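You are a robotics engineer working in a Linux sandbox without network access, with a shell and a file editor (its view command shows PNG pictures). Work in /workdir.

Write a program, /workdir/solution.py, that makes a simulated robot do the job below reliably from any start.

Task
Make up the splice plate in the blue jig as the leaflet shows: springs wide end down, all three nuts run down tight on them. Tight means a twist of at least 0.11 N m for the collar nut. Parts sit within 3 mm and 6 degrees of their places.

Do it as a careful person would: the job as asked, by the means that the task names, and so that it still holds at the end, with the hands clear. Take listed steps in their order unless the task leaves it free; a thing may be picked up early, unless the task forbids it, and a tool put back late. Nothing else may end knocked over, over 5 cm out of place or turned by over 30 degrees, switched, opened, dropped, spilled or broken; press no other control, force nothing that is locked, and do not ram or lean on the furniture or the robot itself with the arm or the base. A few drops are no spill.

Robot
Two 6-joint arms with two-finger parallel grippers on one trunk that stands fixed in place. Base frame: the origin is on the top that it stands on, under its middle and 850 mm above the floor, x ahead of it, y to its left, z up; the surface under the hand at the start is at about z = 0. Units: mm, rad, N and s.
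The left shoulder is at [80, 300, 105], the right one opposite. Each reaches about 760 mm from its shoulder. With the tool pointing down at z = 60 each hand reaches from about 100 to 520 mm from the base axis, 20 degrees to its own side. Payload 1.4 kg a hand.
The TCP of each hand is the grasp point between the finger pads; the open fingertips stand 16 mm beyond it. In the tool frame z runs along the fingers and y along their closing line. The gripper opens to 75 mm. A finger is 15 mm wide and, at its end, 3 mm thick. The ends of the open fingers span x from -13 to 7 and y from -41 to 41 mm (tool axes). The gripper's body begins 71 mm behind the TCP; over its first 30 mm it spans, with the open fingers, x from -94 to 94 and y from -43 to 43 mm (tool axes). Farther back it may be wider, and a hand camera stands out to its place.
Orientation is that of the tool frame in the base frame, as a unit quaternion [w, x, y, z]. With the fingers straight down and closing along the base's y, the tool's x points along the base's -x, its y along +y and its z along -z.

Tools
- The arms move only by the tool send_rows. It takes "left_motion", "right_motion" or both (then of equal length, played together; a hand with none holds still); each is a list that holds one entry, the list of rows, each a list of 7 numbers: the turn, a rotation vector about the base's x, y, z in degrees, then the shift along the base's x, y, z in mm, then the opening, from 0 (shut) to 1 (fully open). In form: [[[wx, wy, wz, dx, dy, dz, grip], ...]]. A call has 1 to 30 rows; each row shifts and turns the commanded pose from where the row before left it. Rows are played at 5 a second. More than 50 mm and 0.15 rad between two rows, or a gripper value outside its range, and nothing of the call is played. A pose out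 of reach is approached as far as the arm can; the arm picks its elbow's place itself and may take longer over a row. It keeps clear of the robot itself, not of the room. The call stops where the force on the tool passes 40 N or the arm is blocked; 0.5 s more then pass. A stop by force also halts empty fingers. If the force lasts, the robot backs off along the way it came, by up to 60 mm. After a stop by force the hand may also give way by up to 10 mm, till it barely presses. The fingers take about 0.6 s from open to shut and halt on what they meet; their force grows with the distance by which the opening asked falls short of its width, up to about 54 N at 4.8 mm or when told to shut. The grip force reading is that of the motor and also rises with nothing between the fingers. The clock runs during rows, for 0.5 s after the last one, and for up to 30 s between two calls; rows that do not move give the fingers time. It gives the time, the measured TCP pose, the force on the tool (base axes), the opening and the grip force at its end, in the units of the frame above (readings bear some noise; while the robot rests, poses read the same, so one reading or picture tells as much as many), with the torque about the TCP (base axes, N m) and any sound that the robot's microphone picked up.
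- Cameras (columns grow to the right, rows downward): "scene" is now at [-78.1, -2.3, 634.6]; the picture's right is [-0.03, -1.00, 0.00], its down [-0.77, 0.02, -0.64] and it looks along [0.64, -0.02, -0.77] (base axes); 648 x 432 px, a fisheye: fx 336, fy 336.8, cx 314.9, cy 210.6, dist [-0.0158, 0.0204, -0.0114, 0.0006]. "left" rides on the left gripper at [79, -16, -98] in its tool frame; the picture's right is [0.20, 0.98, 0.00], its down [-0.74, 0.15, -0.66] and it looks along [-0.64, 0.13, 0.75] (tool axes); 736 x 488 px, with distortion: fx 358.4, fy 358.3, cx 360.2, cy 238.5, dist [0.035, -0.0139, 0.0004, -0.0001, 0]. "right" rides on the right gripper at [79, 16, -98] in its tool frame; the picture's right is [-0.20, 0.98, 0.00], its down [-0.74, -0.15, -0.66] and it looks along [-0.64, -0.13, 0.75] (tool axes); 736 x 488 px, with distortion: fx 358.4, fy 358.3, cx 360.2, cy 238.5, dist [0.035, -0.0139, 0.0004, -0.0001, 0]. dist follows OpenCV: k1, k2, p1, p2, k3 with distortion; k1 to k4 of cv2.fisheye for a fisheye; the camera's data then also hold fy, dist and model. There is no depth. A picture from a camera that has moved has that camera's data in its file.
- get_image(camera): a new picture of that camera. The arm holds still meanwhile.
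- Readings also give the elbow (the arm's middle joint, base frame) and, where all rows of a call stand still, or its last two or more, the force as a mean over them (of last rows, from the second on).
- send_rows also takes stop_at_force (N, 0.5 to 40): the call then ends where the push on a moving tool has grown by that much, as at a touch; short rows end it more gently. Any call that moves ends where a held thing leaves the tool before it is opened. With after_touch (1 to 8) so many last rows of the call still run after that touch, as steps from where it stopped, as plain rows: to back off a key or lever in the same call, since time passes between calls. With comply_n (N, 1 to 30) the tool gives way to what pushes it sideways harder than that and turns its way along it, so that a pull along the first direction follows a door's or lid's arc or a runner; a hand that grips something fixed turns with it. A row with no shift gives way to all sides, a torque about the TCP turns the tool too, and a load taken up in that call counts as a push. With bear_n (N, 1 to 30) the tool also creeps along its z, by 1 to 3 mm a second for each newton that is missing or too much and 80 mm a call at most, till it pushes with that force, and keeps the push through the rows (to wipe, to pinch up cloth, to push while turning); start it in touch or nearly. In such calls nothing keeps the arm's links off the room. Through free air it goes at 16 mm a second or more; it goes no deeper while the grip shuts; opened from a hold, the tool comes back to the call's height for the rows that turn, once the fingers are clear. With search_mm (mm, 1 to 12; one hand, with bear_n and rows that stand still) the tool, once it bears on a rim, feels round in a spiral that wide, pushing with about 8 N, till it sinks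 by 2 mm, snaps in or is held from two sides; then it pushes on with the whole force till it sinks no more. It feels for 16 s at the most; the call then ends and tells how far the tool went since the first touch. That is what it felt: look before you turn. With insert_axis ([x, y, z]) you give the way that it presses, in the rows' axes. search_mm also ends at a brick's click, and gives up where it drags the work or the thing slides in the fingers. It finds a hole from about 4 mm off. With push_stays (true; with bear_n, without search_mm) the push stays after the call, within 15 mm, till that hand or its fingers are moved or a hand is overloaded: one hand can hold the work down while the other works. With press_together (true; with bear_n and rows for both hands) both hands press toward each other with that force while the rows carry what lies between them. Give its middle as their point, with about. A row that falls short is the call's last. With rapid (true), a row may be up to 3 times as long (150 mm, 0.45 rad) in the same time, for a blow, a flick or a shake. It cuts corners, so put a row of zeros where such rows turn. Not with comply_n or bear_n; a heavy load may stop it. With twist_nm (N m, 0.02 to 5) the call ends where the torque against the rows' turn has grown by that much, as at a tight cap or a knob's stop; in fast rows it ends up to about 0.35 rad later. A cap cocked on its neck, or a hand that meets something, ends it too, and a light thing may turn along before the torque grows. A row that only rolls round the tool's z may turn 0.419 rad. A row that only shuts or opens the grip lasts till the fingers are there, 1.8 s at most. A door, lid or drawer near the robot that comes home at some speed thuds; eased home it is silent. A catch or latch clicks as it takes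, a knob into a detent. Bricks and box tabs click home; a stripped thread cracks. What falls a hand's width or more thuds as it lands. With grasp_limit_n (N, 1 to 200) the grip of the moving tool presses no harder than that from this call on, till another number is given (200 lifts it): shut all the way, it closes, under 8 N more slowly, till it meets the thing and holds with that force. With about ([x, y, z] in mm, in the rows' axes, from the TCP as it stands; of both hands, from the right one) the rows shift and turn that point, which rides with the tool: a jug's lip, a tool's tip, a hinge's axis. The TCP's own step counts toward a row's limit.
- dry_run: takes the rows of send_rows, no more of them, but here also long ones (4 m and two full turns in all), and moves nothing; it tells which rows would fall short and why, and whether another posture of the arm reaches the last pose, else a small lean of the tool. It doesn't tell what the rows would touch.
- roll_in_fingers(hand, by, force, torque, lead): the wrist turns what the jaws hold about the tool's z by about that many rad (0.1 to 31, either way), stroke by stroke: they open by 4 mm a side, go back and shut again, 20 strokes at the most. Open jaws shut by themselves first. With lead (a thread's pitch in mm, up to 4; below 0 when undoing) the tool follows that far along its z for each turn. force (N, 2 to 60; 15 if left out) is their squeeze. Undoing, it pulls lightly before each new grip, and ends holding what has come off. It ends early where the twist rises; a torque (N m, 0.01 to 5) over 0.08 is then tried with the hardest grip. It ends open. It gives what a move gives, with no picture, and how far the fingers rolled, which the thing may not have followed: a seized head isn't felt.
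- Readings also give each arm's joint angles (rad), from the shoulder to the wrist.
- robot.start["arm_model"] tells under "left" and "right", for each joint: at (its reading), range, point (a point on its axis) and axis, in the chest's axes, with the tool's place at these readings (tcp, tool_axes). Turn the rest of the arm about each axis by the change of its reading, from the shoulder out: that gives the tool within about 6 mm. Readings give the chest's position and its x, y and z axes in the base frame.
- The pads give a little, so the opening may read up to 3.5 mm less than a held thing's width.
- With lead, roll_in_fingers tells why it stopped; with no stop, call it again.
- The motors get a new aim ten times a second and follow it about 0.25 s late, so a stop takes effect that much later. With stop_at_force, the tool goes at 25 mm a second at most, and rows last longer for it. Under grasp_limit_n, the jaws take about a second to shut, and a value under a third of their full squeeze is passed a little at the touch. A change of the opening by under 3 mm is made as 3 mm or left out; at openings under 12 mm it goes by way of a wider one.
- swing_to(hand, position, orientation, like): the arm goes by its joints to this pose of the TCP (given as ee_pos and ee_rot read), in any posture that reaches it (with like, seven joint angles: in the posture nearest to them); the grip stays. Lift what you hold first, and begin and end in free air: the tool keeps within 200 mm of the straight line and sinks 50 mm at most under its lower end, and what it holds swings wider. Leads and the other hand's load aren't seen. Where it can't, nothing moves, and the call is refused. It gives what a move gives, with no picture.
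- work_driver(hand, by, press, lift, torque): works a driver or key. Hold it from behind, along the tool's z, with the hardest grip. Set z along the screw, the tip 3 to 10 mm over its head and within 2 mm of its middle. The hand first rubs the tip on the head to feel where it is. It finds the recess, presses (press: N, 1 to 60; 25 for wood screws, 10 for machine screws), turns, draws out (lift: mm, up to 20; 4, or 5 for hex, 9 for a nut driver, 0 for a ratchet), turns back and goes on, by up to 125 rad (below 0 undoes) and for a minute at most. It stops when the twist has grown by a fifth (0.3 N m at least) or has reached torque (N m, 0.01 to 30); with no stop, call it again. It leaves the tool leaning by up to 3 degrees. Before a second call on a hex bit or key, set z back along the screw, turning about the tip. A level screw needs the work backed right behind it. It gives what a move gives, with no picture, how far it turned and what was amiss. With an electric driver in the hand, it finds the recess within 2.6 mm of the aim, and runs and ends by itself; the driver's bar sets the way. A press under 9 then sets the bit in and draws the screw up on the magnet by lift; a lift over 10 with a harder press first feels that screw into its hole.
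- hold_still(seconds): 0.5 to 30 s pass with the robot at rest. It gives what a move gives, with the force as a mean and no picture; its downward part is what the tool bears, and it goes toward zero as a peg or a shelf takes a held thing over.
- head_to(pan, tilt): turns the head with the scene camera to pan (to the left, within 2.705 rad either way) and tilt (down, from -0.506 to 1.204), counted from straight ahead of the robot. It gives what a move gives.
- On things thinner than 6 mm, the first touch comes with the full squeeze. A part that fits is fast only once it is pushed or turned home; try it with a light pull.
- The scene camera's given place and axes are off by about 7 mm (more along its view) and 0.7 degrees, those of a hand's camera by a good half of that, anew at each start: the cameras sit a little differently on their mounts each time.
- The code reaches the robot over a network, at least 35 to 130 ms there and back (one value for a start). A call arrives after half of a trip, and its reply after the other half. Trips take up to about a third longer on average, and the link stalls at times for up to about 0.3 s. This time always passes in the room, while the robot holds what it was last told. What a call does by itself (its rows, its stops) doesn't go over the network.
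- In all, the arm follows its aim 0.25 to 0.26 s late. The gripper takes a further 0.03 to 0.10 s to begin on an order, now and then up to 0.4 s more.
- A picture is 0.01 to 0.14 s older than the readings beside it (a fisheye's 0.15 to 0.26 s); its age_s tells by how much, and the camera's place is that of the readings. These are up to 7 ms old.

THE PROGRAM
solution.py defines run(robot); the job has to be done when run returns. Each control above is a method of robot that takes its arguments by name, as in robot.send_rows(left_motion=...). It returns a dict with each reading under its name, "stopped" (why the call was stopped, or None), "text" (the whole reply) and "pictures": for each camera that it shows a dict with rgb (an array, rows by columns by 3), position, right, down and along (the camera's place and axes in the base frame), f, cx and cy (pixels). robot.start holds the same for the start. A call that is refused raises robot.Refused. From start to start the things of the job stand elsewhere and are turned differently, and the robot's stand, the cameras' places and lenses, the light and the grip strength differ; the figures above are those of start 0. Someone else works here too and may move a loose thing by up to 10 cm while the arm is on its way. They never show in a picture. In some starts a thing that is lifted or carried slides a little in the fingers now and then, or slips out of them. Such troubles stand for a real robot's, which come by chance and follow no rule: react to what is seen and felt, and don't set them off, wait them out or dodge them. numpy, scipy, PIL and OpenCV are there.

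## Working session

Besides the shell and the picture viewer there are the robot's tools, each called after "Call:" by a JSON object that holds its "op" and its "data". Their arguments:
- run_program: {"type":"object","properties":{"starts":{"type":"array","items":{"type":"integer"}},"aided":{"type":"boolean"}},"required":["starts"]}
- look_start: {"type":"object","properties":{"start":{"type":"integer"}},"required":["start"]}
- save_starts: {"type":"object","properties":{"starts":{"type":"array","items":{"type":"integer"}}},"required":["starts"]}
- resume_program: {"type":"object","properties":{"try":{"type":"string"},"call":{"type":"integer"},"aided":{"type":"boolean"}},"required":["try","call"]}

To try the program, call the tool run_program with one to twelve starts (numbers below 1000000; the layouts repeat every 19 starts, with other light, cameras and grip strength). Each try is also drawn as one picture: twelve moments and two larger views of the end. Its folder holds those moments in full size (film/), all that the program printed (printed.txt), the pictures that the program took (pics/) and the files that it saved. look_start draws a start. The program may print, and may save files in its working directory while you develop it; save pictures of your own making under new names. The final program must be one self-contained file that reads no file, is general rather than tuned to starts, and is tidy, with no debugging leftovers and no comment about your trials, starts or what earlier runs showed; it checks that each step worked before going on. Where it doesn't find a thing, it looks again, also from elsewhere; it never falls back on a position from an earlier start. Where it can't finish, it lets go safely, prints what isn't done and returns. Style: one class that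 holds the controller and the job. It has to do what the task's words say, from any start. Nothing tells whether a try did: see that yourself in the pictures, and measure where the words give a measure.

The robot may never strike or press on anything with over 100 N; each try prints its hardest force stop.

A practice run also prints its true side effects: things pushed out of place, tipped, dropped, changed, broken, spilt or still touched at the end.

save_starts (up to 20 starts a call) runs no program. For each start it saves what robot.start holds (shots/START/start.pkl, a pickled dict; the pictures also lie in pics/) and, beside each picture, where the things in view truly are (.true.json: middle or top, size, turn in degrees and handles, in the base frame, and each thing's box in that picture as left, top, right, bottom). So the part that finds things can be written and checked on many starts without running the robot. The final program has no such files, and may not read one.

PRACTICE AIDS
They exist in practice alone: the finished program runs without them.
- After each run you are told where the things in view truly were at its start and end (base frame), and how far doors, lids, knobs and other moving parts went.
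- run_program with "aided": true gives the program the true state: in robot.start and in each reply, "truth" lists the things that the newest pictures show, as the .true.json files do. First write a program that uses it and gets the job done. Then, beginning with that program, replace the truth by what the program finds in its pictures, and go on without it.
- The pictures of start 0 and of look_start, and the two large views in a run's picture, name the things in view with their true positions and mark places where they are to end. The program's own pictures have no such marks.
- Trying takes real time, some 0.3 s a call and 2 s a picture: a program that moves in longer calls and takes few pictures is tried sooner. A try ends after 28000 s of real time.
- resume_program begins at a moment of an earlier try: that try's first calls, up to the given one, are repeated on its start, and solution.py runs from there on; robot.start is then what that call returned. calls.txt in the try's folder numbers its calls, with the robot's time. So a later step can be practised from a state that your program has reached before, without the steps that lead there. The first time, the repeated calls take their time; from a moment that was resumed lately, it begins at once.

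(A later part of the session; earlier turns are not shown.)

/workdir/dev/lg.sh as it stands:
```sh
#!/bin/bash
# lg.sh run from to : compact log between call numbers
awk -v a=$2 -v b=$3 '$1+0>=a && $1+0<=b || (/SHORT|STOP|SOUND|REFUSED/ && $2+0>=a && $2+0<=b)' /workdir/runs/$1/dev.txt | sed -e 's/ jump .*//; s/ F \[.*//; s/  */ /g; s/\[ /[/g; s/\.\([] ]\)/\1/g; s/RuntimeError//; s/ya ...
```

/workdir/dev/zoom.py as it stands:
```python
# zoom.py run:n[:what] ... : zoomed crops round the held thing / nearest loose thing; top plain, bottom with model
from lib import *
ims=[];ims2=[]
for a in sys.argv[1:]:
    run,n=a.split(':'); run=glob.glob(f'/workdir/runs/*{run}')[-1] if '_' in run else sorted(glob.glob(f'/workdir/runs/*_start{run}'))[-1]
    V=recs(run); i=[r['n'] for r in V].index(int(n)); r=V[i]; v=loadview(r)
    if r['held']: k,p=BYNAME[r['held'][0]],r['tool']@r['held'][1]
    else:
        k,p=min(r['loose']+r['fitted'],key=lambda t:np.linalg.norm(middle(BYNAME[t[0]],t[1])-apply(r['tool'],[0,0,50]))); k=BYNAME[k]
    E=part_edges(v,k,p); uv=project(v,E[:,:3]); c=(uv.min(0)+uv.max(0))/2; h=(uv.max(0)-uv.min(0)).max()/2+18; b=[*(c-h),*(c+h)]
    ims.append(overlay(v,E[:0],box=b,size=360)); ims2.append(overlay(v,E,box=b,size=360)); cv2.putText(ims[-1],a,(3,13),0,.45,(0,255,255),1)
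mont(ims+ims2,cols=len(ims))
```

```bash
cd /workdir; dev/lg.sh 014_start46 807 1110
```

```text
 807 t1197 ATTEMPT nut 0.0 cpu 209
 807 t1197 plan nut 0.0 (right, lean, 0, lvl, 8.5, bite, 3.5, open, 38, relay)
 810 t1203 locate 0.79 nut [119.3 -333.1 18.3] lean 0.0 yaw 8 | true [118 -333 19] tilt 0 yaw -52
 810 t1203 plan nut 0.0 (right, lean, 0, lvl, 8.5, bite, 3.5, open, 38, relay)
 812 t1206 locate 0.77 nut [118.2 -332.9 18.5] lean 0.2 yaw 8 | true [118 -333 19] tilt 0 yaw -52
 816 t1209 adv 4 short -0.1 miss [0 0.7 -0.1]
 817 t1211 width 19.8
 819 t1213 load 0.65 d [0 0 -0 0 -2 0] nut [120.6 -330.8 44.7] lean 2.2 yaw 8 | true [120 -332 45] tilt 0 yaw -52
 822 t1222 load 0.71 d [-0 0 0 0 1 0] nut [26.8 -180.1 62.4] lean 0.7 yaw 149 | true [25 -179 60] tilt 2 yaw 89
 831 t1230 adv 8 short 13.5 miss [0.5 -0.5 13.9]
 834 t1235 let go nut [30.5 -180.6 20.4] lean 0.2 yaw 150 | true [28 -180 19] tilt 0 yaw 91
 835 t1235 locate 0.80 nut [30.7 -180.6 20.6] lean 0.2 yaw 31 | true [28 -180 19] tilt 0 yaw 91
 835 t1235 ATTEMPT nut 0.0 cpu 211
 835 t1235 plan nut 0.0 (left, lean, 0, lvl, 8.5, bite, 3.5, open, 38, direct)
 840 t1250 note 0.80 nut [38.5 -227.6 18.6] lean 0.6 yaw 29 | true [40 -234 19] tilt 0 yaw 92
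 840 t1250 TROUBLE (the nut is no longer where it was seen) [attempt, approach, locate, locate]
 843 t1255 ATTEMPT nut 0.0 cpu 212
 843 t1255 search [30.71 -180.6 14.09] []
 843 t1255 searched; missing []
 843 t1255 plan nut 0.0 (left, lean, 10, lvl, 8.5, bite, 3.5, open, 38, relay)
 845 t1258 locate 0.33 nut [44 -252.7 18.1] lean 179.8 yaw -44 | true [47 -262 19] tilt 0 yaw 95
 845 t1258 plan nut 0.0 (right, lean, 140, lvl, 0.5, bite, 3.5, open, 45, relay)
 849 t1273 locate 0.59 nut [47.3 -266.3 18.2] lean 176.1 yaw -48 | true [47 -262 19] tilt 0 yaw 95
 849 t1273 plan nut 0.0 (right, lean, 145, lvl, 0.5, bite, 3.5, open, 45, relay)
 851 t1278 locate 0.56 nut [47.4 -264.3 18 ] lean 175.6 yaw -48 | true [47 -262 19] tilt 0 yaw 95
 857 t1283 adv 6 short -1.4 miss [-0.6 0.8 -1 ]
 858 t1286 width 17.4
 858 t1286 TROUBLE (the fingers closed badly on the nut) [attempt, take, take]
 861 t1291 ATTEMPT nut 0.0 cpu 221
 861 t1291 plan nut 0.0 (right, lean, 0, lvl, 8.5, bite, 3.5, open, 38, relay)
 863 t1294 locate 0.62 nut [137.2 -435.4 12.5] lean 33.6 yaw 46 | true [138 -435 13] tilt 36 yaw 174
 863 t1294 plan nut 0.0 (right, lean, 0, lvl, 8.5, bite, 3.5, open, 38, relay)
 865 t1298 locate 0.67 nut [138.2 -435.5 12.2] lean 33.4 yaw 47 | true [138 -435 13] tilt 36 yaw 174
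 869 t1301 adv 4 short 0.3 miss [-0.5 0 0.4]
 870 t1303 width 19.8
 872 t1305 load 0.62 d [-0 0 0 0 1 0] nut [141.9 -436 37.4] lean 34.0 yaw 46 | true [141 -436 39] tilt 35 yaw 174
 875 t1314 load 0.49 d [-0 0 -0 0 0 -0] nut [27.8 -181.9 61.3] lean 0.6 yaw -121 | true [27 -180 60] tilt 1 yaw 0
 884 t1323 adv 8 short 13.2 miss [-0.5 0.2 13.6]
 887 t1327 let go nut [29.5 -179.8 20.1] lean 0.1 yaw -120 | true [30 -180 19] tilt 0 yaw 1
 888 t1327 locate 0.78 nut [30.4 -180.7 20.2] lean 0.0 yaw 60 | true [30 -180 19] tilt 0 yaw 1
 888 t1327 ATTEMPT nut 0.0 cpu 225
 888 t1327 plan nut 0.0 (left, lean, 0, lvl, 8.5, bite, 3.5, open, 38, direct)
 893 t1345 locate 0.79 nut [29.9 -179.3 19.9] lean 0.2 yaw 59 | true [30 -180 19] tilt 0 yaw 1
 893 t1345 plan nut 0.0 (left, lean, 0, lvl, 8.5, bite, 3.5, open, 38, direct)
 895 t1347 locate 0.83 nut [29.1 -179.7 19.3] lean 0.2 yaw 60 | true [30 -180 19] tilt 0 yaw 1
 898 t1350 adv 3 short -0.7 miss [-0.2 0.3 -0.7]
 899 t1352 width 19.8
 903 t1361 load 0.58 d [-2 0 -1 -0 -2 -0] nut [-0.8 -0.8 122.1] lean 2.1 yaw -151 | true [-1 -2 121] tilt 0 yaw 150
 903 t1361 bolt True bolt [-0.5 1.2 52 ] lean 0.0 yaw 90 | true [0 0 52] tilt 0 yaw -91
 909 t1366 adv 6 short 0.2 miss [1 -0.3 0.2]
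 910 t1366 load 0.53 d [0 -0 -0 -0 0 -0] nut [0.3 1.2 91.9] lean 0.4 yaw -149 | true [1 0 90] tilt 2 yaw 152
 914 t1370 adv 4 short 5.9 miss [-1.1 -0.8 5.9]
 915 t1373 roll -201 True tool [1 1.2 98.3] w 19.8
 918 t1379 nut dz 1.1 dyaw 10 nut [0 -1.5 84.5] lean 0.0 yaw 20 | true [0 0 83] tilt 0 yaw -40
 923 t1389 roll -242 True tool [0.2 0.1 98.8] w 19.0
 926 t1394 nut dz 1.0 dyaw 8 nut [-0.6 -1.7 84.4] lean 0.1 yaw 27 | true [0 0 82] tilt 0 yaw 88
 929 t1402 roll -242 True tool [2.5 0.2 98.2] w 17.7
 932 t1407 nut dz -1.0 dyaw 12 nut [-1.1 -0.5 82.2] lean 0.3 yaw 40 | true [0 0 80] tilt 0 yaw -140
 937 t1417 roll -212 True tool [-0.5 0.5 97.8] w 20.0
 940 t1422 nut dz 0.8 dyaw -0 nut [0.2 -2.5 82 ] lean 0.0 yaw 9 | true [0 0 79] tilt 0 yaw 9
 945 t1432 roll -241 True tool [0.7 -0.4 97.1] w 20.0
 948 t1437 nut dz -1.7 dyaw 1 nut [-0.3 -1.1 79.1] lean 0.1 yaw 10 | true [0 0 78] tilt 0 yaw 130
 951 t1444 roll -242 True tool [-0.9 -0.3 95.4] w 20.3
 954 t1450 nut dz -1.4 dyaw 1 nut [-0.5 0.1 76.5] lean 0.1 yaw 11 | true [0 0 77] tilt 0 yaw -110
 958 t1458 roll -242 True tool [-0.2 -0.1 91.8] w 20.3
 961 t1463 nut dz 1.4 dyaw -1 nut [0.2 -1.8 76.8] lean 0.1 yaw 10 | true [0 0 76] tilt 0 yaw 10
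 965 t1472 roll -242 True tool [0.6 -0.9 91.7] w 20.3
 968 t1477 nut dz -1.1 dyaw 2 nut [0.6 -0.3 74.6] lean 0.1 yaw 12 | true [0 0 75] tilt 0 yaw 131
 STOP 971 send_rows stopped in row 9 (left hand): the torque grew by the amount asked; the commanded pose is now the measured one
 971 t1484 roll -242 False tool [-0.8 1.5 91.5] w 17.7
 974 t1487 nut dz 1.6 dyaw 30 nut [0.2 -1.6 75.6] lean 0.0 yaw 44 | true [0 0 74] tilt 0 yaw 43
 STOP 979 send_rows stopped in row 12 (left hand): the torque grew by the amount asked; the commanded pose is now the measured one
 979 t1497 roll -60 False tool [2.4 -0.1 91.7] w 17.2
 982 t1502 FITTED nut 0.0 [(plate, [0, 2, 40], 0, 89), (washer, [1, 1, 44], 0, -137), (spring, [0, 2, 57], 0, 1), (bolt, [0, 0, 52], 0, -92), (nut, [0, 0, 74], 0, 39)]
 983 t1503 ATTEMPT nut -100.0 cpu 228
 983 t1503 plan nut -100.0 (right, lean, 140, lvl, 0.5, bite, 3.5, open, 45, relay)
 987 t1517 locate 0.80 nut [45.1 -261.4 17.2] lean 173.8 yaw -43 | true [47 -261 19] tilt 0 yaw 99
 987 t1517 plan nut -100.0 (left, lean, 140, lvl, 0.5, bite, 3.5, open, 45, relay)
 992 t1537 locate 0.63 nut [45.5 -259.2 16.8] lean 173.0 yaw -45 | true [47 -261 19] tilt 0 yaw 99
 992 t1537 plan nut -100.0 (right, lean, 135, lvl, 0.5, bite, 3.5, open, 45, relay)
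 997 t1558 locate 0.68 nut [44.6 -261.7 16.5] lean 172.7 yaw -46 | true [47 -261 19] tilt 0 yaw 99
 997 t1558 plan nut -100.0 (left, lean, 140, lvl, 0.5, bite, 3.5, open, 45, relay)
1002 t1578 locate 0.80 nut [45.8 -261 18.5] lean 0.1 yaw 39 | true [47 -261 19] tilt 0 yaw 99
1002 t1578 plan nut -100.0 (right, lean, 0, lvl, 8.5, bite, 3.5, open, 38, direct)
1006 t1591 locate 0.79 nut [48.2 -260.3 18.6] lean 0.1 yaw 37 | true [47 -261 19] tilt 0 yaw 99
1006 t1591 TROUBLE (the nut cannot be gripped where it lies) [attempt, approach]
1009 t1596 ATTEMPT nut -100.0 cpu 242
1009 t1596 plan nut -100.0 (right, lean, 0, lvl, 8.5, bite, 3.5, open, 38, direct)
1011 t1597 locate 0.80 nut [49 -261.1 18.5] lean 0.2 yaw 38 | true [47 -261 19] tilt 0 yaw 99
1011 t1597 plan nut -100.0 (right, lean, 0, lvl, 8.5, bite, 3.5, open, 38, direct)
1013 t1600 locate 0.85 nut [48.1 -260.1 18.7] lean 0.1 yaw 40 | true [47 -261 19] tilt 0 yaw 99
1018 t1604 adv 5 short 0.3 miss [0.1 0.6 0.3]
1019 t1606 width 19.8
1023 t1616 load 0.63 d [-1 0 -0 -0 -1 0] nut [-1.9 -98.7 119.3] lean 1.2 yaw -151 | true [-2 -99 118] tilt 0 yaw -92
1023 t1616 bolt True bolt [-0.4 -101 52 ] lean 0.0 yaw 90 | true [-1 -101 52] tilt 0 yaw 90
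1028 t1620 adv 5 short 0.6 miss [0.7 -0.5 0.6]
1029 t1620 load 0.62 d [0 0 -0 -0 -0 -0] nut [-0.6 -101.7 92.1] lean 0.1 yaw -150 | true [-1 -101 91] tilt 1 yaw -91
1034 t1625 adv 5 short 5.3 miss [1.1 -0.5 5.3]
1035 t1628 roll -209 True tool [0.3 -98.6 97.8] w 19.8
1038 t1633 nut dz -0.8 dyaw -2 nut [-0.9 -100.1 82 ] lean 0.2 yaw 0 | true [0 -101 83] tilt 0 yaw 61
1043 t1643 roll -240 True tool [0.7 -99.7 96.3] w 20.0
1046 t1648 nut dz -1.0 dyaw 1 nut [-1.3 -99.7 79.9] lean 0.1 yaw 3 | true [0 -100 81] tilt 0 yaw -177
1048 t1651 TROUBLE (the fingers closed badly on the nut) [attempt, run_down, regrip]
1051 t1656 ATTEMPT nut -100.0 cpu 244
1053 t1660 seat 0.71 nut [0.7 -98.8 79.4] lean 0.1 yaw 1 | true [0 -100 81] tilt 0 yaw 180
1053 t1660 search [0.74 -101.52 77.3 ] []
1053 t1660 searched; missing []
1053 t1660 plan nut -100.0 (right, lean, 0, lvl, 8.5, bite, 3.5, open, 38, direct)
1055 t1662 locate 0.65 nut [0.1 -99.6 80.4] lean 0.2 yaw 58 | true [0 -100 81] tilt 0 yaw 180
1055 t1662 plan nut -100.0 (right, lean, 0, lvl, 8.5, bite, 3.5, open, 38, direct)
1057 t1664 locate 0.67 nut [-0.3 -100.2 81.7] lean 0.2 yaw -0 | true [0 -100 81] tilt 0 yaw 180
1061 t1668 adv 4 short 0.1 miss [0.9 0.3 0.1]
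1062 t1670 width 19.8
1063 t1672 roll -119 True tool [-0.5 -98.8 95.9] w 19.8
1066 t1677 nut dz -0.6 dyaw -0 nut [-1.4 -99.8 79.2] lean 0.2 yaw 1 | true [0 -101 81] tilt 0 yaw 62
1069 t1682 TROUBLE (the fingers closed badly on the nut) [attempt, run_down, regrip]
1072 t1686 ATTEMPT nut -100.0 cpu 245
1074 t1691 seat 0.71 nut [0.6 -98.7 79.3] lean 0.2 yaw 11 | true [0 -100 81] tilt 0 yaw 71
1074 t1691 search [-0.46 -100.99 73.89] []
1074 t1691 searched; missing []
1074 t1691 plan nut -100.0 (right, lean, 0, lvl, 8.5, bite, 3.5, open, 38, direct)
1076 t1692 locate 0.65 nut [0.2 -99 80.1] lean 0.1 yaw 11 | true [0 -100 81] tilt 0 yaw 71
1076 t1692 plan nut -100.0 (right, lean, 0, lvl, 8.5, bite, 3.5, open, 38, direct)
1078 t1695 locate 0.71 nut [0.1 -99.2 80.9] lean 0.1 yaw 12 | true [0 -100 81] tilt 0 yaw 71
1081 t1697 adv 3 short 0.6 miss [0.7 0.7 0.6]
1082 t1700 width 19.8
1083 t1702 roll -132 True tool [1.7 -99.2 96 ] w 19.8
1086 t1708 nut dz 1.7 dyaw -4 nut [0.4 -99.5 81 ] lean 0.1 yaw 57 | true [0 -100 80] tilt 0 yaw -60
1091 t1717 roll -238 True tool [1.3 -98.8 95.1] w 20.0
1094 t1722 nut dz 1.1 dyaw 3 nut [1.2 -99.8 80.9] lean 0.2 yaw 4 | true [0 -100 79] tilt 0 yaw 64
1099 t1732 roll -240 True tool [0.6 -97.5 96.4] w 20.0
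1102 t1737 nut dz 1.5 dyaw 1 nut [2.4 -100.1 81.3] lean 0.1 yaw 7 | true [0 -100 78] tilt 0 yaw -172
1105 t1744 roll -240 True tool [0.4 -97.7 94.1] w 19.8
1108 t1750 nut dz -1.2 dyaw 2 nut [1.7 -100.2 78.9] lean 0.1 yaw 11 | true [0 -100 77] tilt 0 yaw -48
```

```bash
cd /workdir; dev/lg.sh 014_start49 937 985; echo; dev/lg.sh 014_start56 1254 1320; dev/lg.sh 014_start56 1706 1790
```

```text
 937 t1342 locate 0.82 nut [30.3 -181.2 21.4] lean 0.1 yaw 32 | true [28 -182 19] tilt 0 yaw 31
 937 t1342 ATTEMPT nut 0.0 cpu 214
 937 t1342 plan nut 0.0 (left, lean, 0, lvl, 8.5, bite, 3.5, open, 38, direct)
 941 t1355 locate 0.81 nut [28 -181 20.8] lean 0.2 yaw 32 | true [28 -182 19] tilt 0 yaw 31
 941 t1355 plan nut 0.0 (left, lean, 0, lvl, 8.5, bite, 3.5, open, 38, direct)
 943 t1357 locate 0.84 nut [27.7 -181.3 20.1] lean 0.2 yaw 31 | true [28 -182 19] tilt 0 yaw 31
 947 t1360 adv 4 short -3.4 miss [-1 0.8 -3.4]
 948 t1362 width 19.8
 951 t1369 load 0.49 d [1 -0 0 -0 -1 -0] nut [-0.9 3.4 119.1] lean 1.6 yaw 150 | true [0 3 117] tilt 1 yaw 150
 951 t1369 bolt True bolt [-0.1 1.4 52 ] lean 0.0 yaw 90 | true [0 -1 52] tilt 0 yaw -90
 956 t1373 adv 5 short 0.2 miss [0.9 -0.9 0.2]
 957 t1373 load 0.51 d [0 -0 -0 -0 0 -0] nut [0.2 0.2 92.1] lean 0.8 yaw 151 | true [1 1 90] tilt 2 yaw 150
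 965 t1380 adv 8 short 6.7 miss [-0.6 -0.5 6.7]
 966 t1383 roll -181 True tool [1.1 2 97 ] w 19.8
 969 t1388 TROUBLE (the nut is no longer on its bolt) [attempt, run_down, regrip, check_nut, check_nut]
 972 t1393 ATTEMPT nut 0.0 cpu 216
 974 t1398 seat 0.56 nut [-0.6 0.1 84.4] lean 0.1 yaw 5 | true [-1 0 84] tilt 0 yaw -176
 974 t1398 search [-0.64 0.73 78.74] []
 974 t1398 searched; missing []
 974 t1398 plan nut 0.0 (left, lean, 0, lvl, 8.5, bite, 3.5, open, 38, direct)
 976 t1400 locate 0.56 nut [-1.1 0.2 84.6] lean 0.2 yaw 5 | true [-1 0 84] tilt 0 yaw -176
 976 t1400 plan nut 0.0 (left, lean, 0, lvl, 8.5, bite, 3.5, open, 38, direct)
 978 t1402 locate 0.59 nut [-1.6 0.9 84.9] lean 0.2 yaw 5 | true [-1 0 84] tilt 0 yaw -176
 983 t1406 adv 5 short 0.2 miss [0.3 -0.9 0.2]
 984 t1408 width 19.8
 985 t1410 roll -96 True tool [0.1 0.5 100.5] w 19.8

1254 t1976 ATTEMPT nut -100.0 cpu 251
1254 t1976 plan nut -100.0 (right, lean, 145, lvl, 0.5, bite, 3.5, open, 45, relay)
1257 t1986 locate 0.91 nut [217.3 -460 5.3] lean 177.5 yaw -27 | true [219 -460 7] tilt 180 yaw 86
1257 t1986 plan nut -100.0 (right, lean, 145, lvl, 0.5, bite, 3.5, open, 45, relay)
1259 t1991 locate 0.91 nut [218.4 -460 4.5] lean 176.7 yaw -27 | true [219 -460 7] tilt 180 yaw 86
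1264 t1996 adv 5 short -0.5 miss [-0.3 -0.2 -0.5]
1265 t1998 width 24.5
1267 t2000 load 0.83 d [-1 0 1 -0 0 -0] nut [220.9 -459.1 30.8] lean 176.6 yaw -27 | true [221 -459 33] tilt 180 yaw 87
1270 t2010 load 0.72 d [-0 -0 0 -0 1 -0] nut [30.4 -178.8 67.9] lean 111.8 yaw -147 | true [30 -178 67] tilt 113 yaw -46
1281 t2020 adv 10 short 11.5 miss [1.6 -0.9 12.3]
1284 t2025 let go nut [31.8 -180.9 23.6] lean 109.5 yaw -146 | true [31 -180 23] tilt 110 yaw -42
1285 t2025 locate 0.93 nut [30.5 -179.3 24.1] lean 112.6 yaw -143 | true [31 -180 23] tilt 110 yaw -42
1285 t2025 ATTEMPT nut -100.0 cpu 258
1285 t2025 plan nut -100.0 (right, lean, -110, lvl, 0.5, bite, 3.5, open, 45, relay)
1288 t2038 locate 0.49 nut [31.2 -179.5 23.2] lean 110.3 yaw 34 | true [31 -180 23] tilt 110 yaw -42
1288 t2038 plan nut -100.0 (right, lean, -75, lvl, 0.5, bite, 3.5, open, 45, relay)
1290 t2043 locate 0.46 nut [31.3 -179.9 23.3] lean 111.0 yaw 37 | true [31 -180 23] tilt 110 yaw -42
1290 t2043 plan nut -100.0 (right, lean, -110, lvl, 0.5, bite, 3.5, open, 45, relay)
1292 t2050 locate 0.56 nut [31.9 -179.7 23.5] lean 111.0 yaw 33 | true [31 -180 23] tilt 110 yaw -42
1292 t2050 plan nut -100.0 (right, lean, -80, lvl, 0.5, bite, 3.5, open, 45, relay)
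1294 t2053 locate 0.56 nut [33.7 -180.5 23.7] lean 111.7 yaw 37 | true [31 -180 23] tilt 110 yaw -42
1294 t2053 plan nut -100.0 (right, lean, -100, lvl, 0.5, bite, 3.5, open, 45, relay)
1296 t2058 locate 0.52 nut [33.6 -180.5 23.8] lean 111.8 yaw 36 | true [31 -180 23] tilt 110 yaw -42
1296 t2058 TROUBLE (the nut cannot be gripped where it lies) [attempt, approach]
1299 t2064 ATTEMPT nut -100.0 cpu 274
1299 t2064 plan nut -100.0 (right, lean, -100, lvl, 0.5, bite, 3.5, open, 45, relay)
1301 t2068 locate 0.48 nut [32.7 -179.9 23.7] lean 112.1 yaw 32 | true [31 -180 23] tilt 110 yaw -42
1301 t2068 plan nut -100.0 (right, lean, -80, lvl, 0.5, bite, 3.5, open, 45, relay)
1303 t2072 locate 0.52 nut [34.9 -181.1 23.6] lean 111.6 yaw 36 | true [31 -180 23] tilt 110 yaw -42
1303 t2072 plan nut -100.0 (right, lean, -110, lvl, 0.5, bite, 3.5, open, 45, relay)
1305 t2079 locate 0.52 nut [31.7 -179.6 23.8] lean 111.2 yaw 33 | true [31 -180 23] tilt 110 yaw -42
1305 t2079 plan nut -100.0 (right, lean, -80, lvl, 0.5, bite, 3.5, open, 45, relay)
1307 t2083 locate 0.53 nut [34.6 -180.4 23.4] lean 111.0 yaw 36 | true [31 -180 23] tilt 110 yaw -42
1307 t2083 plan nut -100.0 (right, lean, -100, lvl, 0.5, bite, 3.5, open, 45, relay)
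1309 t2088 locate 0.60 nut [32.6 -179.5 23.6] lean 114.1 yaw 31 | true [31 -180 23] tilt 110 yaw -42
1309 t2088 TROUBLE (the nut cannot be gripped where it lies) [attempt, approach]
1312 t2093 ATTEMPT nut -100.0 cpu 288
1312 t2093 plan nut -100.0 (left, lean, -75, lvl, 0.5, bite, 3.5, open, 45, relay)
1316 t2106 TROUBLE (the nut is no longer where it was seen) [attempt, approach, locate, locate]
1319 t2114 ATTEMPT nut -100.0 cpu 293
1319 t2114 search [-13.53 -264.82 30.74] []
1319 t2114 searched; missing []
1319 t2114 plan nut -100.0 (right, lean, -80, lvl, 0.5, bite, 3.5, open, 45, relay)
1706 t2988 ATTEMPT nut -100.0 cpu 492
1706 t2988 plan nut -100.0 (right, lean, -80, lvl, 0.5, bite, 3.5, open, 45, relay)
1708 t2991 locate 0.50 nut [35 -180.5 23.2] lean 110.4 yaw 37 | true [31 -180 23] tilt 110 yaw -42
1708 t2991 plan nut -100.0 (right, lean, -100, lvl, 0.5, bite, 3.5, open, 45, relay)
1710 t2997 locate 0.45 nut [33.4 -180.1 23.2] lean 111.5 yaw 35 | true [31 -180 23] tilt 110 yaw -42
1710 t2997 plan nut -100.0 (right, lean, -100, lvl, 0.5, bite, 3.5, open, 45, relay)
1712 t3003 locate 0.47 nut [31.6 -179.6 23.4] lean 112.1 yaw 39 | true [31 -180 23] tilt 110 yaw -42
1718 t3009 adv 6 short 0.5 miss [0.3 -0.7 0.3]
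1719 t3012 width 23.9
1721 t3013 load 0.44 d [-2 0 1 0 2 0] nut [32.7 -176.1 47.5] lean 110.9 yaw 39 | true [31 -179 49] tilt 110 yaw -46
1724 t3021 load 0.48 d [0 -0 -0 0 1 0] nut [23.5 -182.1 66.1] lean 108.9 yaw -100 | true [22 -182 67] tilt 110 yaw 179
1735 t3031 adv 10 short 9.8 miss [0.1 -0.2 10.2]
1738 t3036 let go nut [30.1 -180.2 21.4] lean 110.2 yaw -101 | true [30 -181 23] tilt 110 yaw 177
1739 t3036 locate 0.47 nut [30.1 -181.2 21.3] lean 108.6 yaw -104 | true [30 -181 23] tilt 110 yaw 177
1739 t3036 ATTEMPT nut -100.0 cpu 504
1739 t3036 plan nut -100.0 (right, lean, -80, lvl, 0.5, bite, 3.5, open, 45, relay)
1741 t3040 locate 0.56 nut [31.3 -181.4 21.7] lean 106.1 yaw -105 | true [30 -181 23] tilt 110 yaw 177
1741 t3040 plan nut -100.0 (right, lean, -80, lvl, 0.5, bite, 3.5, open, 45, relay)
1743 t3044 locate 0.62 nut [31.4 -181 22.3] lean 107.5 yaw -103 | true [30 -181 23] tilt 110 yaw 177
1748 t3048 adv 5 short 0.2 miss [0 0.8 0.2]
1749 t3051 width 24.0
1751 t3053 load 0.57 d [-1 -1 -0 -0 -0 0] nut [33.5 -179.7 47.3] lean 107.6 yaw -103 | true [31 -179 48] tilt 110 yaw 177
1754 t3061 load 0.81 d [0 0 -0 0 -1 0] nut [28.2 -180.5 62.3] lean 41.3 yaw 113 | true [28 -184 64] tilt 44 yaw 179
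1762 t3068 adv 7 short 16.9 miss [0.7 -0.7 17.4]
1765 t3073 let go nut [30.7 -180.7 30.8] lean 39.8 yaw 114 | true [19 -183 19] tilt 0 yaw -179
1766 t3073 locate 0.70 nut [20.6 -179.6 18.5] lean 0.0 yaw 1 | true [19 -183 19] tilt 0 yaw -179
1766 t3073 ATTEMPT nut -100.0 cpu 509
1766 t3073 plan nut -100.0 (left, lean, 0, lvl, 8.5, bite, 3.5, open, 38, direct)
1770 t3086 locate 0.82 nut [19.4 -182.4 18.7] lean 0.2 yaw 2 | true [19 -183 19] tilt 0 yaw -179
1770 t3086 plan nut -100.0 (left, lean, 0, lvl, 8.5, bite, 3.5, open, 38, direct)
1772 t3089 locate 0.84 nut [19.5 -182.3 19.5] lean 0.1 yaw 1 | true [19 -183 19] tilt 0 yaw -179
1776 t3092 adv 4 short 0.1 miss [0.6 -0.1 0.1]
1777 t3095 width 19.8
1780 t3100 load 0.55 d [-0 -0 -1 -0 -1 -0] nut [-0.2 -102.2 120 ] lean 1.5 yaw 90 | true [0 -102 119] tilt 0 yaw -91
1780 t3100 bolt True bolt [-0.6 -100.7 52 ] lean 0.0 yaw 90 | true [-1 -101 52] tilt 0 yaw 90
1786 t3106 adv 6 short 0.2 miss [0.7 0.2 0.2]
1787 t3106 load 0.51 d [0 -0 -0 -0 -0 -0] nut [-0.7 -101 92.1] lean 0.2 yaw 90 | true [0 -101 91] tilt 1 yaw -90
```

```bash
cd /workdir; dev/lg.sh 014_start43 0 260 | grep -v " note\| adv .* short -*0\.[0-9] " | cut -c1-150 | head -70; echo; dev/lg.sh 014_start39 40 330 | grep -v " adv .* short -*0\.[0-9] " | cut -c1-150 | head -90
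```

```text
 20 t33 calibrated left True
 24 t44 calibrated right True
 24 t44 search None [bolt, plate, washer, spring, nut]
 41 t146 searched; missing []
CHECKPOINT bolt100 42
 42 t150 ATTEMPT bolt 100.0 cpu 83
 42 t150 plan bolt 100.0 None
 42 t150 TROUBLE (the bolt cannot be gripped where it lies) [attempt, approach]
 42 t150 ATTEMPT bolt 100.0 cpu 84
 42 t150 plan bolt 100.0 (left, lean, 30, lvl, 27, bite, 8, open, 30.5, relay)
 44 t158 locate 0.58 bolt [-57.3 337.2 38 ] lean 0.1 yaw 66 | true [-57 337 38] tilt 0 yaw -112
 44 t158 plan bolt 100.0 (left, lean, 30, lvl, 27, bite, 8, open, 30.5, relay)
 46 t163 locate 0.58 bolt [-57.2 338.6 36.9] lean 0.1 yaw 67 | true [-57 337 38] tilt 0 yaw -112
 54 t171 width 10.5
 56 t172 load 0.54 d [7 0 -2 -1 15 -1] bolt [-57.6 342.1 64.5] lean 14.0 yaw 69 | true [-58 339 68] tilt 1 yaw -111
 58 t178 load 0.46 d [-0 -0 0 -0 1 -0] bolt [23.1 -182.7 73.7] lean 2.6 yaw -28 | true [20 -181 76] tilt 13 yaw 152
 68 t188 adv 9 short 13.0 miss [1.5 -0.8 14.1]
 71 t193 let go bolt [31.5 -180.9 40.2] lean 0.5 yaw -30 | true [34 -185 38] tilt 0 yaw 151
 72 t193 locate 0.51 bolt [69.2 -201.7 24.5] lean 104.1 yaw 156 | true [34 -185 38] tilt 0 yaw 151
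 72 t193 ATTEMPT bolt 100.0 cpu 91
 72 t193 plan bolt 100.0 (left, lean, -85, lvl, 41, bite, 6, open, 30.5, relay)
 74 t197 locate 0.54 bolt [34.3 -184.3 38 ] lean 0.2 yaw 147 | true [34 -185 38] tilt 0 yaw 151
 74 t197 plan bolt 100.0 (left, lean, 0, lvl, 27, bite, 8, open, 30.5, direct)
 76 t203 locate 0.62 bolt [34.5 -184 37.9] lean 0.3 yaw 150 | true [34 -185 38] tilt 0 yaw 151
 76 t203 plan bolt 100.0 (left, lean, 0, lvl, 27, bite, 8, open, 30.5, direct)
 78 t205 locate 0.63 bolt [34.3 -186.6 37.7] lean 0.2 yaw 151 | true [34 -185 38] tilt 0 yaw 151
 87 t214 adv 9 short -1.8 miss [-0.8 -0.3 -1.8]
 88 t215 width 10.7
 91 t221 load 0.57 d [-1 -0 -0 0 -0 -0] bolt [-1.9 98 98.7] lean 0.6 yaw 90 | true [-2 97 97] tilt 1 yaw 90
 98 t227 load 0.54 d [-0 -0 0 0 0 -1] bolt [0.5 100.4 69.3] lean 0.3 yaw 91 | true [1 100 68] tilt 1 yaw 90
 108 t236 adv 4 short 10.6 miss [0.2 0.3 11 ]
 111 t241 let go bolt [0.2 100.3 53 ] lean 0.3 yaw 90 | true [0 100 52] tilt 0 yaw 89
 112 t241 seat 0.65 bolt [0.6 100.2 52 ] lean 0.3 yaw 89 | true [0 100 52] tilt 0 yaw 89
 112 t241 FITTED bolt 100.0 [(bolt, [0, 100, 52], 0, 89)]
CHECKPOINT bolt0 113
 113 t243 ATTEMPT bolt 0.0 cpu 96
 113 t243 plan bolt 0.0 (left, lean, 0, lvl, 27, bite, 8, open, 30.5, direct)
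 115 t245 locate 0.63 bolt [-56 201.3 38 ] lean 0.1 yaw 148 | true [-56 201 38] tilt 0 yaw 150
 115 t245 plan bolt 0.0 (left, lean, 0, lvl, 27, bite, 8, open, 30.5, direct)
 117 t248 locate 0.66 bolt [-56.1 201.4 38.2] lean 0.2 yaw 148 | true [-56 201 38] tilt 0 yaw 150
 124 t255 width 10.5
 127 t261 load 0.66 d [2 -0 -2 0 -1 -0] bolt [-2.7 -2.5 96.7] lean 0.7 yaw 91 | true [-1 -3 94] tilt 1 yaw 91
 133 t266 load 0.63 d [-0 -0 0 0 0 -1] bolt [-1.4 1.5 69.7] lean 0.2 yaw 91 | true [0 1 67] tilt 1 yaw 91
 144 t276 adv 3 short 11.7 miss [-1.8 1.1 12 ]
 150 t284 let go bolt [-0.3 -0.1 54.2] lean 0.2 yaw 90 | true [0 0 52] tilt 0 yaw 90
 151 t284 seat 0.62 bolt [0.8 -0.5 52 ] lean 0.1 yaw 90 | true [0 0 52] tilt 0 yaw 90
 151 t284 FITTED bolt 0.0 [(bolt, [0, 0, 52], 0, 90)]
CHECKPOINT bolt-100 152
 152 t286 ATTEMPT bolt -100.0 cpu 98
 152 t286 plan bolt -100.0 (left, lean, 50, lvl, 41, bite, 6, open, 30.5, relay)
 155 t294 locate 0.41 bolt [163.4 329.2 36.9] lean 0.3 yaw 152 | true [161 327 38] tilt 0 yaw -27
 155 t294 plan bolt -100.0 (left, lean, 50, lvl, 41, bite, 6, open, 30.5, relay)
 157 t298 locate 0.34 bolt [163.5 332 36.5] lean 0.3 yaw 150 | true [161 327 38] tilt 0 yaw -27
 162 t303 adv 5 short -1.7 miss [-3.4 -3.8 -8.6]
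 163 t305 width 10.5
 165 t307 load -0.16 d [0 0 0 0 0 0] bolt [167.6 334.2 74.2] lean 1.3 yaw 150 | true [159 328 67] tilt 0 yaw -26
 STOP 166 send_rows stopped in row 1 (left hand): the held thing left the tool; the commanded pose is now the measured one
 166 t309 TROUBLE (the bolt slipped out of the fingers) [attempt, lay_down, travel, route, sweep, play]
 169 t314 ATTEMPT bolt -100.0 cpu 102
 169 t314 search [153.35 325.61 90.94] []
 169 t314 searched; missing []
 169 t314 plan bolt -100.0 None
 169 t314 TROUBLE (the bolt cannot be gripped where it lies) [attempt, approach]
 169 t314 ATTEMPT bolt -100.0 cpu 103
 169 t314 plan bolt -100.0 None
 169 t314 TROUBLE (the bolt cannot be gripped where it lies) [attempt, approach]
 169 t314 ATTEMPT bolt -100.0 cpu 103
 169 t314 search None [bolt]
 177 t335 searched; missing []
 177 t335 plan bolt -100.0 None

 41 t113 note 0.66 nut [192.7 -441.5 6.8] lean 1.4 yaw 56 | true [193 -441 7] tilt 0 yaw 61
 93 t271 note 0.55 bolt [176.9 258.9 38.2] lean 0.7 yaw 18 | true [177 260 38] tilt 0 yaw 21
 93 t271 searched; missing []
 94 t274 ATTEMPT bolt 100.0 cpu 93
 94 t274 plan bolt 100.0 (left, lean, 105, lvl, 41, bite, 6, open, 30.5, relay)
 96 t278 locate 0.45 bolt [182.9 451.3 6.9] lean 92.5 yaw 114 | true [188 452 6] tilt 90 yaw -67
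 96 t278 plan bolt 100.0 (left, lean, 105, lvl, 41, bite, 6, open, 30.5, relay)
 98 t283 locate 0.43 bolt [182.9 447 6.5] lean 94.3 yaw 114 | true [188 452 6] tilt 90 yaw -67
 104 t289 width 10.4
 106 t291 load 0.59 d [-2 -0 5 -0 -3 -1] bolt [188.9 453 32.8] lean 90.3 yaw 116 | true [190 453 34] tilt 89 yaw -66
 108 t296 load 0.45 d [-0 0 0 0 -0 0] bolt [188.8 357.7 58 ] lean 91.3 yaw -136 | true [187 358 58] tilt 91 yaw 43
 120 t307 adv 11 short 8.8 miss [-0.6 0.4 9.5]
 123 t311 let go bolt [189.5 360.4 16.1] lean 90.1 yaw -135 | true [188 359 18] tilt 90 yaw 43
 124 t311 locate 0.43 bolt [189.1 361.1 16 ] lean 88.4 yaw -138 | true [188 359 18] tilt 90 yaw 43
 124 t311 ATTEMPT bolt 100.0 cpu 99
 124 t311 plan bolt 100.0 None
 126 t319 TROUBLE (the bolt is no longer where it was seen) [attempt, approach, locate, locate]
 129 t328 ATTEMPT bolt 100.0 cpu 105
 129 t328 search [206.5 341.8 15.33] [bolt]
 131 t329 note 0.35 bolt [190.2 360.8 18.2] lean 89.9 yaw -140 | true [188 359 18] tilt 90 yaw 43
 131 t329 searched; missing []
 131 t329 plan bolt 100.0 (left, lean, -35, lvl, 27, bite, 8, open, 30.5, relay)
 133 t340 locate 0.53 bolt [178.6 261.3 38.1] lean 0.4 yaw 21 | true [177 260 38] tilt 0 yaw 21
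 133 t340 plan bolt 100.0 (left, lean, 0, lvl, 27, bite, 8, open, 30.5, direct)
 135 t346 locate 0.59 bolt [176.8 259.1 38.6] lean 1.9 yaw 20 | true [177 260 38] tilt 0 yaw 21
 135 t346 plan bolt 100.0 (left, lean, -35, lvl, 27, bite, 8, open, 30.5, relay)
 137 t353 locate 0.53 bolt [178 261.2 38.4] lean 1.5 yaw 17 | true [177 260 38] tilt 0 yaw 21
 137 t353 plan bolt 100.0 (left, lean, 0, lvl, 27, bite, 8, open, 30.5, direct)
 139 t359 locate 0.59 bolt [177.2 259 38 ] lean 0.6 yaw 17 | true [177 260 38] tilt 0 yaw 21
 139 t359 plan bolt 100.0 (left, lean, -35, lvl, 27, bite, 8, open, 30.5, relay)
 141 t365 locate 0.57 bolt [178.1 261.6 38.4] lean 1.6 yaw 22 | true [177 260 38] tilt 0 yaw 21
 141 t365 TROUBLE (the bolt cannot be gripped where it lies) [attempt, approach]
 144 t370 ATTEMPT bolt 100.0 cpu 118
 144 t370 plan bolt 100.0 (left, lean, 0, lvl, 27, bite, 8, open, 30.5, direct)
 147 t381 locate 0.74 bolt [71.2 -40.1 38 ] lean 0.2 yaw 94 | true [71 -40 38] tilt 0 yaw -85
 147 t381 plan bolt 100.0 (left, lean, 0, lvl, 27, bite, 8, open, 30.5, direct)
 149 t383 locate 0.65 bolt [71.2 -39.9 38.2] lean 0.4 yaw 95 | true [71 -40 38] tilt 0 yaw -85
 156 t389 width 10.6
 159 t393 load 0.48 d [-0 0 -0 -0 -1 -1] bolt [-3 100.9 95.5] lean 0.7 yaw 91 | true [-4 100 96] tilt 1 yaw -89
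 166 t398 load 0.56 d [-0 -0 0 0 -0 -1] bolt [0.9 100.2 68.8] lean 0.1 yaw 91 | true [1 101 69] tilt 1 yaw -90
 179 t409 adv 4 short 8.7 miss [0.4 -0.2 9 ]
 186 t417 let go bolt [0.6 100.6 51 ] lean 0.1 yaw 90 | true [0 100 52] tilt 0 yaw -92
 187 t417 seat 0.62 bolt [0.1 100.3 52 ] lean 0.2 yaw 89 | true [0 100 52] tilt 0 yaw -92
 187 t417 FITTED bolt 100.0 [(bolt, [0, 100, 52], 0, -92)]
 188 t419 ATTEMPT bolt 0.0 cpu 120
 188 t419 plan bolt 0.0 (left, lean, -45, lvl, 27, bite, 8, open, 30.5, relay)
 190 t423 locate 0.51 bolt [184.6 362.1 18.2] lean 88.4 yaw -136 | true [188 359 18] tilt 90 yaw 43
 190 t423 plan bolt 0.0 (left, lean, 50, lvl, 41, bite, 6, open, 30.5, relay)
 193 t432 TROUBLE (the bolt is no longer where it was seen) [attempt, approach, locate, locate]
 196 t444 ATTEMPT bolt 0.0 cpu 131
 196 t444 search [202.64 343.43 17.45] [bolt]
 198 t449 note 0.37 bolt [190.4 360.9 18.6] lean 91.7 yaw -138 | true [188 359 18] tilt 90 yaw 43
 198 t449 note 0.38 bolt [299.8 172.1 13.9] lean 100.0 yaw 70 | true [177 260 38] tilt 0 yaw 21
 198 t449 searched; missing []
 198 t449 plan bolt 0.0 (left, lean, -45, lvl, 27, bite, 8, open, 30.5, relay)
 200 t459 locate 0.50 bolt [183.7 363.1 18.8] lean 88.6 yaw -137 | true [188 359 18] tilt 90 yaw 43
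 200 t459 plan bolt 0.0 (left, lean, -45, lvl, 27, bite, 8, open, 30.5, relay)
 202 t462 locate 0.50 bolt [180.9 364.3 18.3] lean 88.2 yaw -137 | true [188 359 18] tilt 90 yaw 43
 211 t470 width 10.4
 213 t472 load 0.42 d [-9 1 -7 14 -15 -13] bolt [184 363.9 48.1] lean 103.1 yaw -140 | true [189 359 43] tilt 90 yaw 43
 215 t474 load 0.49 d [8 -1 13 -15 16 13] bolt [179.6 363.9 50.7] lean 72.6 yaw -140 | true [186 362 54] tilt 75 yaw 41
 228 t486 adv 12 short 7.4 miss [1.4 -0.2 8.7]
 231 t491 let go bolt [182.5 364.1 15.2] lean 88.6 yaw -137 | true [186 361 18] tilt 90 yaw 42
 232 t491 locate 0.49 bolt [179.1 366.4 18.7] lean 88.7 yaw -137 | true [186 361 18] tilt 90 yaw 42
 232 t491 ATTEMPT bolt 0.0 cpu 140
 232 t491 plan bolt 0.0 (left, lean, 55, lvl, 41, bite, 6, open, 30.5, relay)
 235 t500 TROUBLE (the bolt is no longer where it was seen) [attempt, approach, locate, locate]
 238 t512 ATTEMPT bolt 0.0 cpu 149
 238 t512 search [196.82 347.38 18.1 ] []
 238 t512 searched; missing []
 238 t512 plan bolt 0.0 None
 238 t512 TROUBLE (the bolt cannot be gripped where it lies) [attempt, approach]
 238 t512 ATTEMPT bolt 0.0 cpu 150
 238 t512 plan bolt 0.0 (left, lean, 0, lvl, 27, bite, 8, open, 30.5, direct)
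 240 t517 locate 0.52 bolt [176.8 259.4 38.5] lean 1.6 yaw 20 | true [177 260 38] tilt 0 yaw 21
 240 t517 plan bolt 0.0 (left, lean, 40, lvl, 27, bite, 8, open, 30.5, relay)
 242 t523 locate 0.51 bolt [176.2 259.4 38.1] lean 0.9 yaw 21 | true [177 260 38] tilt 0 yaw 21
 242 t523 plan bolt 0.0 (left, lean, 40, lvl, 27, bite, 8, open, 30.5, relay)
 244 t526 locate 0.49 bolt [176 257.9 38.2] lean 1.2 yaw 20 | true [177 260 38] tilt 0 yaw 21
 252 t534 width 10.6
 254 t535 load 0.37 d [-0 -0 0 0 1 -0] bolt [181.1 257.7 62.2] lean 1.1 yaw 20 | true [180 260 64] tilt 0 yaw 21
 256 t541 load 0.56 d [5 -0 -6 -15 18 -13] bolt [182.8 297.9 80.1] lean 19.2 yaw 108 | true [186 300 85] tilt 1 yaw 91
 266 t550 adv 9 short 9.1 miss [0.9 0.4 10.1]
 269 t555 let go bolt [190.9 300.5 36.2] lean 0.2 yaw 90 | true [171 313 18] tilt 90 yaw 71
 270 t555 note 0.47 bolt [164 312.2 18.2] lean 89.5 yaw -108 | true [171 313 18] tilt 90 yaw 71
 270 t555 TROUBLE (the bolt is no longer where it was seen) [attempt, lay_down, locate, locate]
 273 t564 ATTEMPT bolt 0.0 cpu 159
 273 t564 search [190.95 300.55 10.15] []
 273 t564 searched; missing []
 273 t564 plan bolt 0.0 (left, lean, -55, lvl, 41, bite, 6, open, 30.5, relay)
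```

```bash
cd /workdir/dev; export OMP_NUM_THREADS=1 OPENBLAS_NUM_THREADS=1; python zoom.py 39:98 39:126 39:190 39:193 39:202
```

```text
(no output)
```

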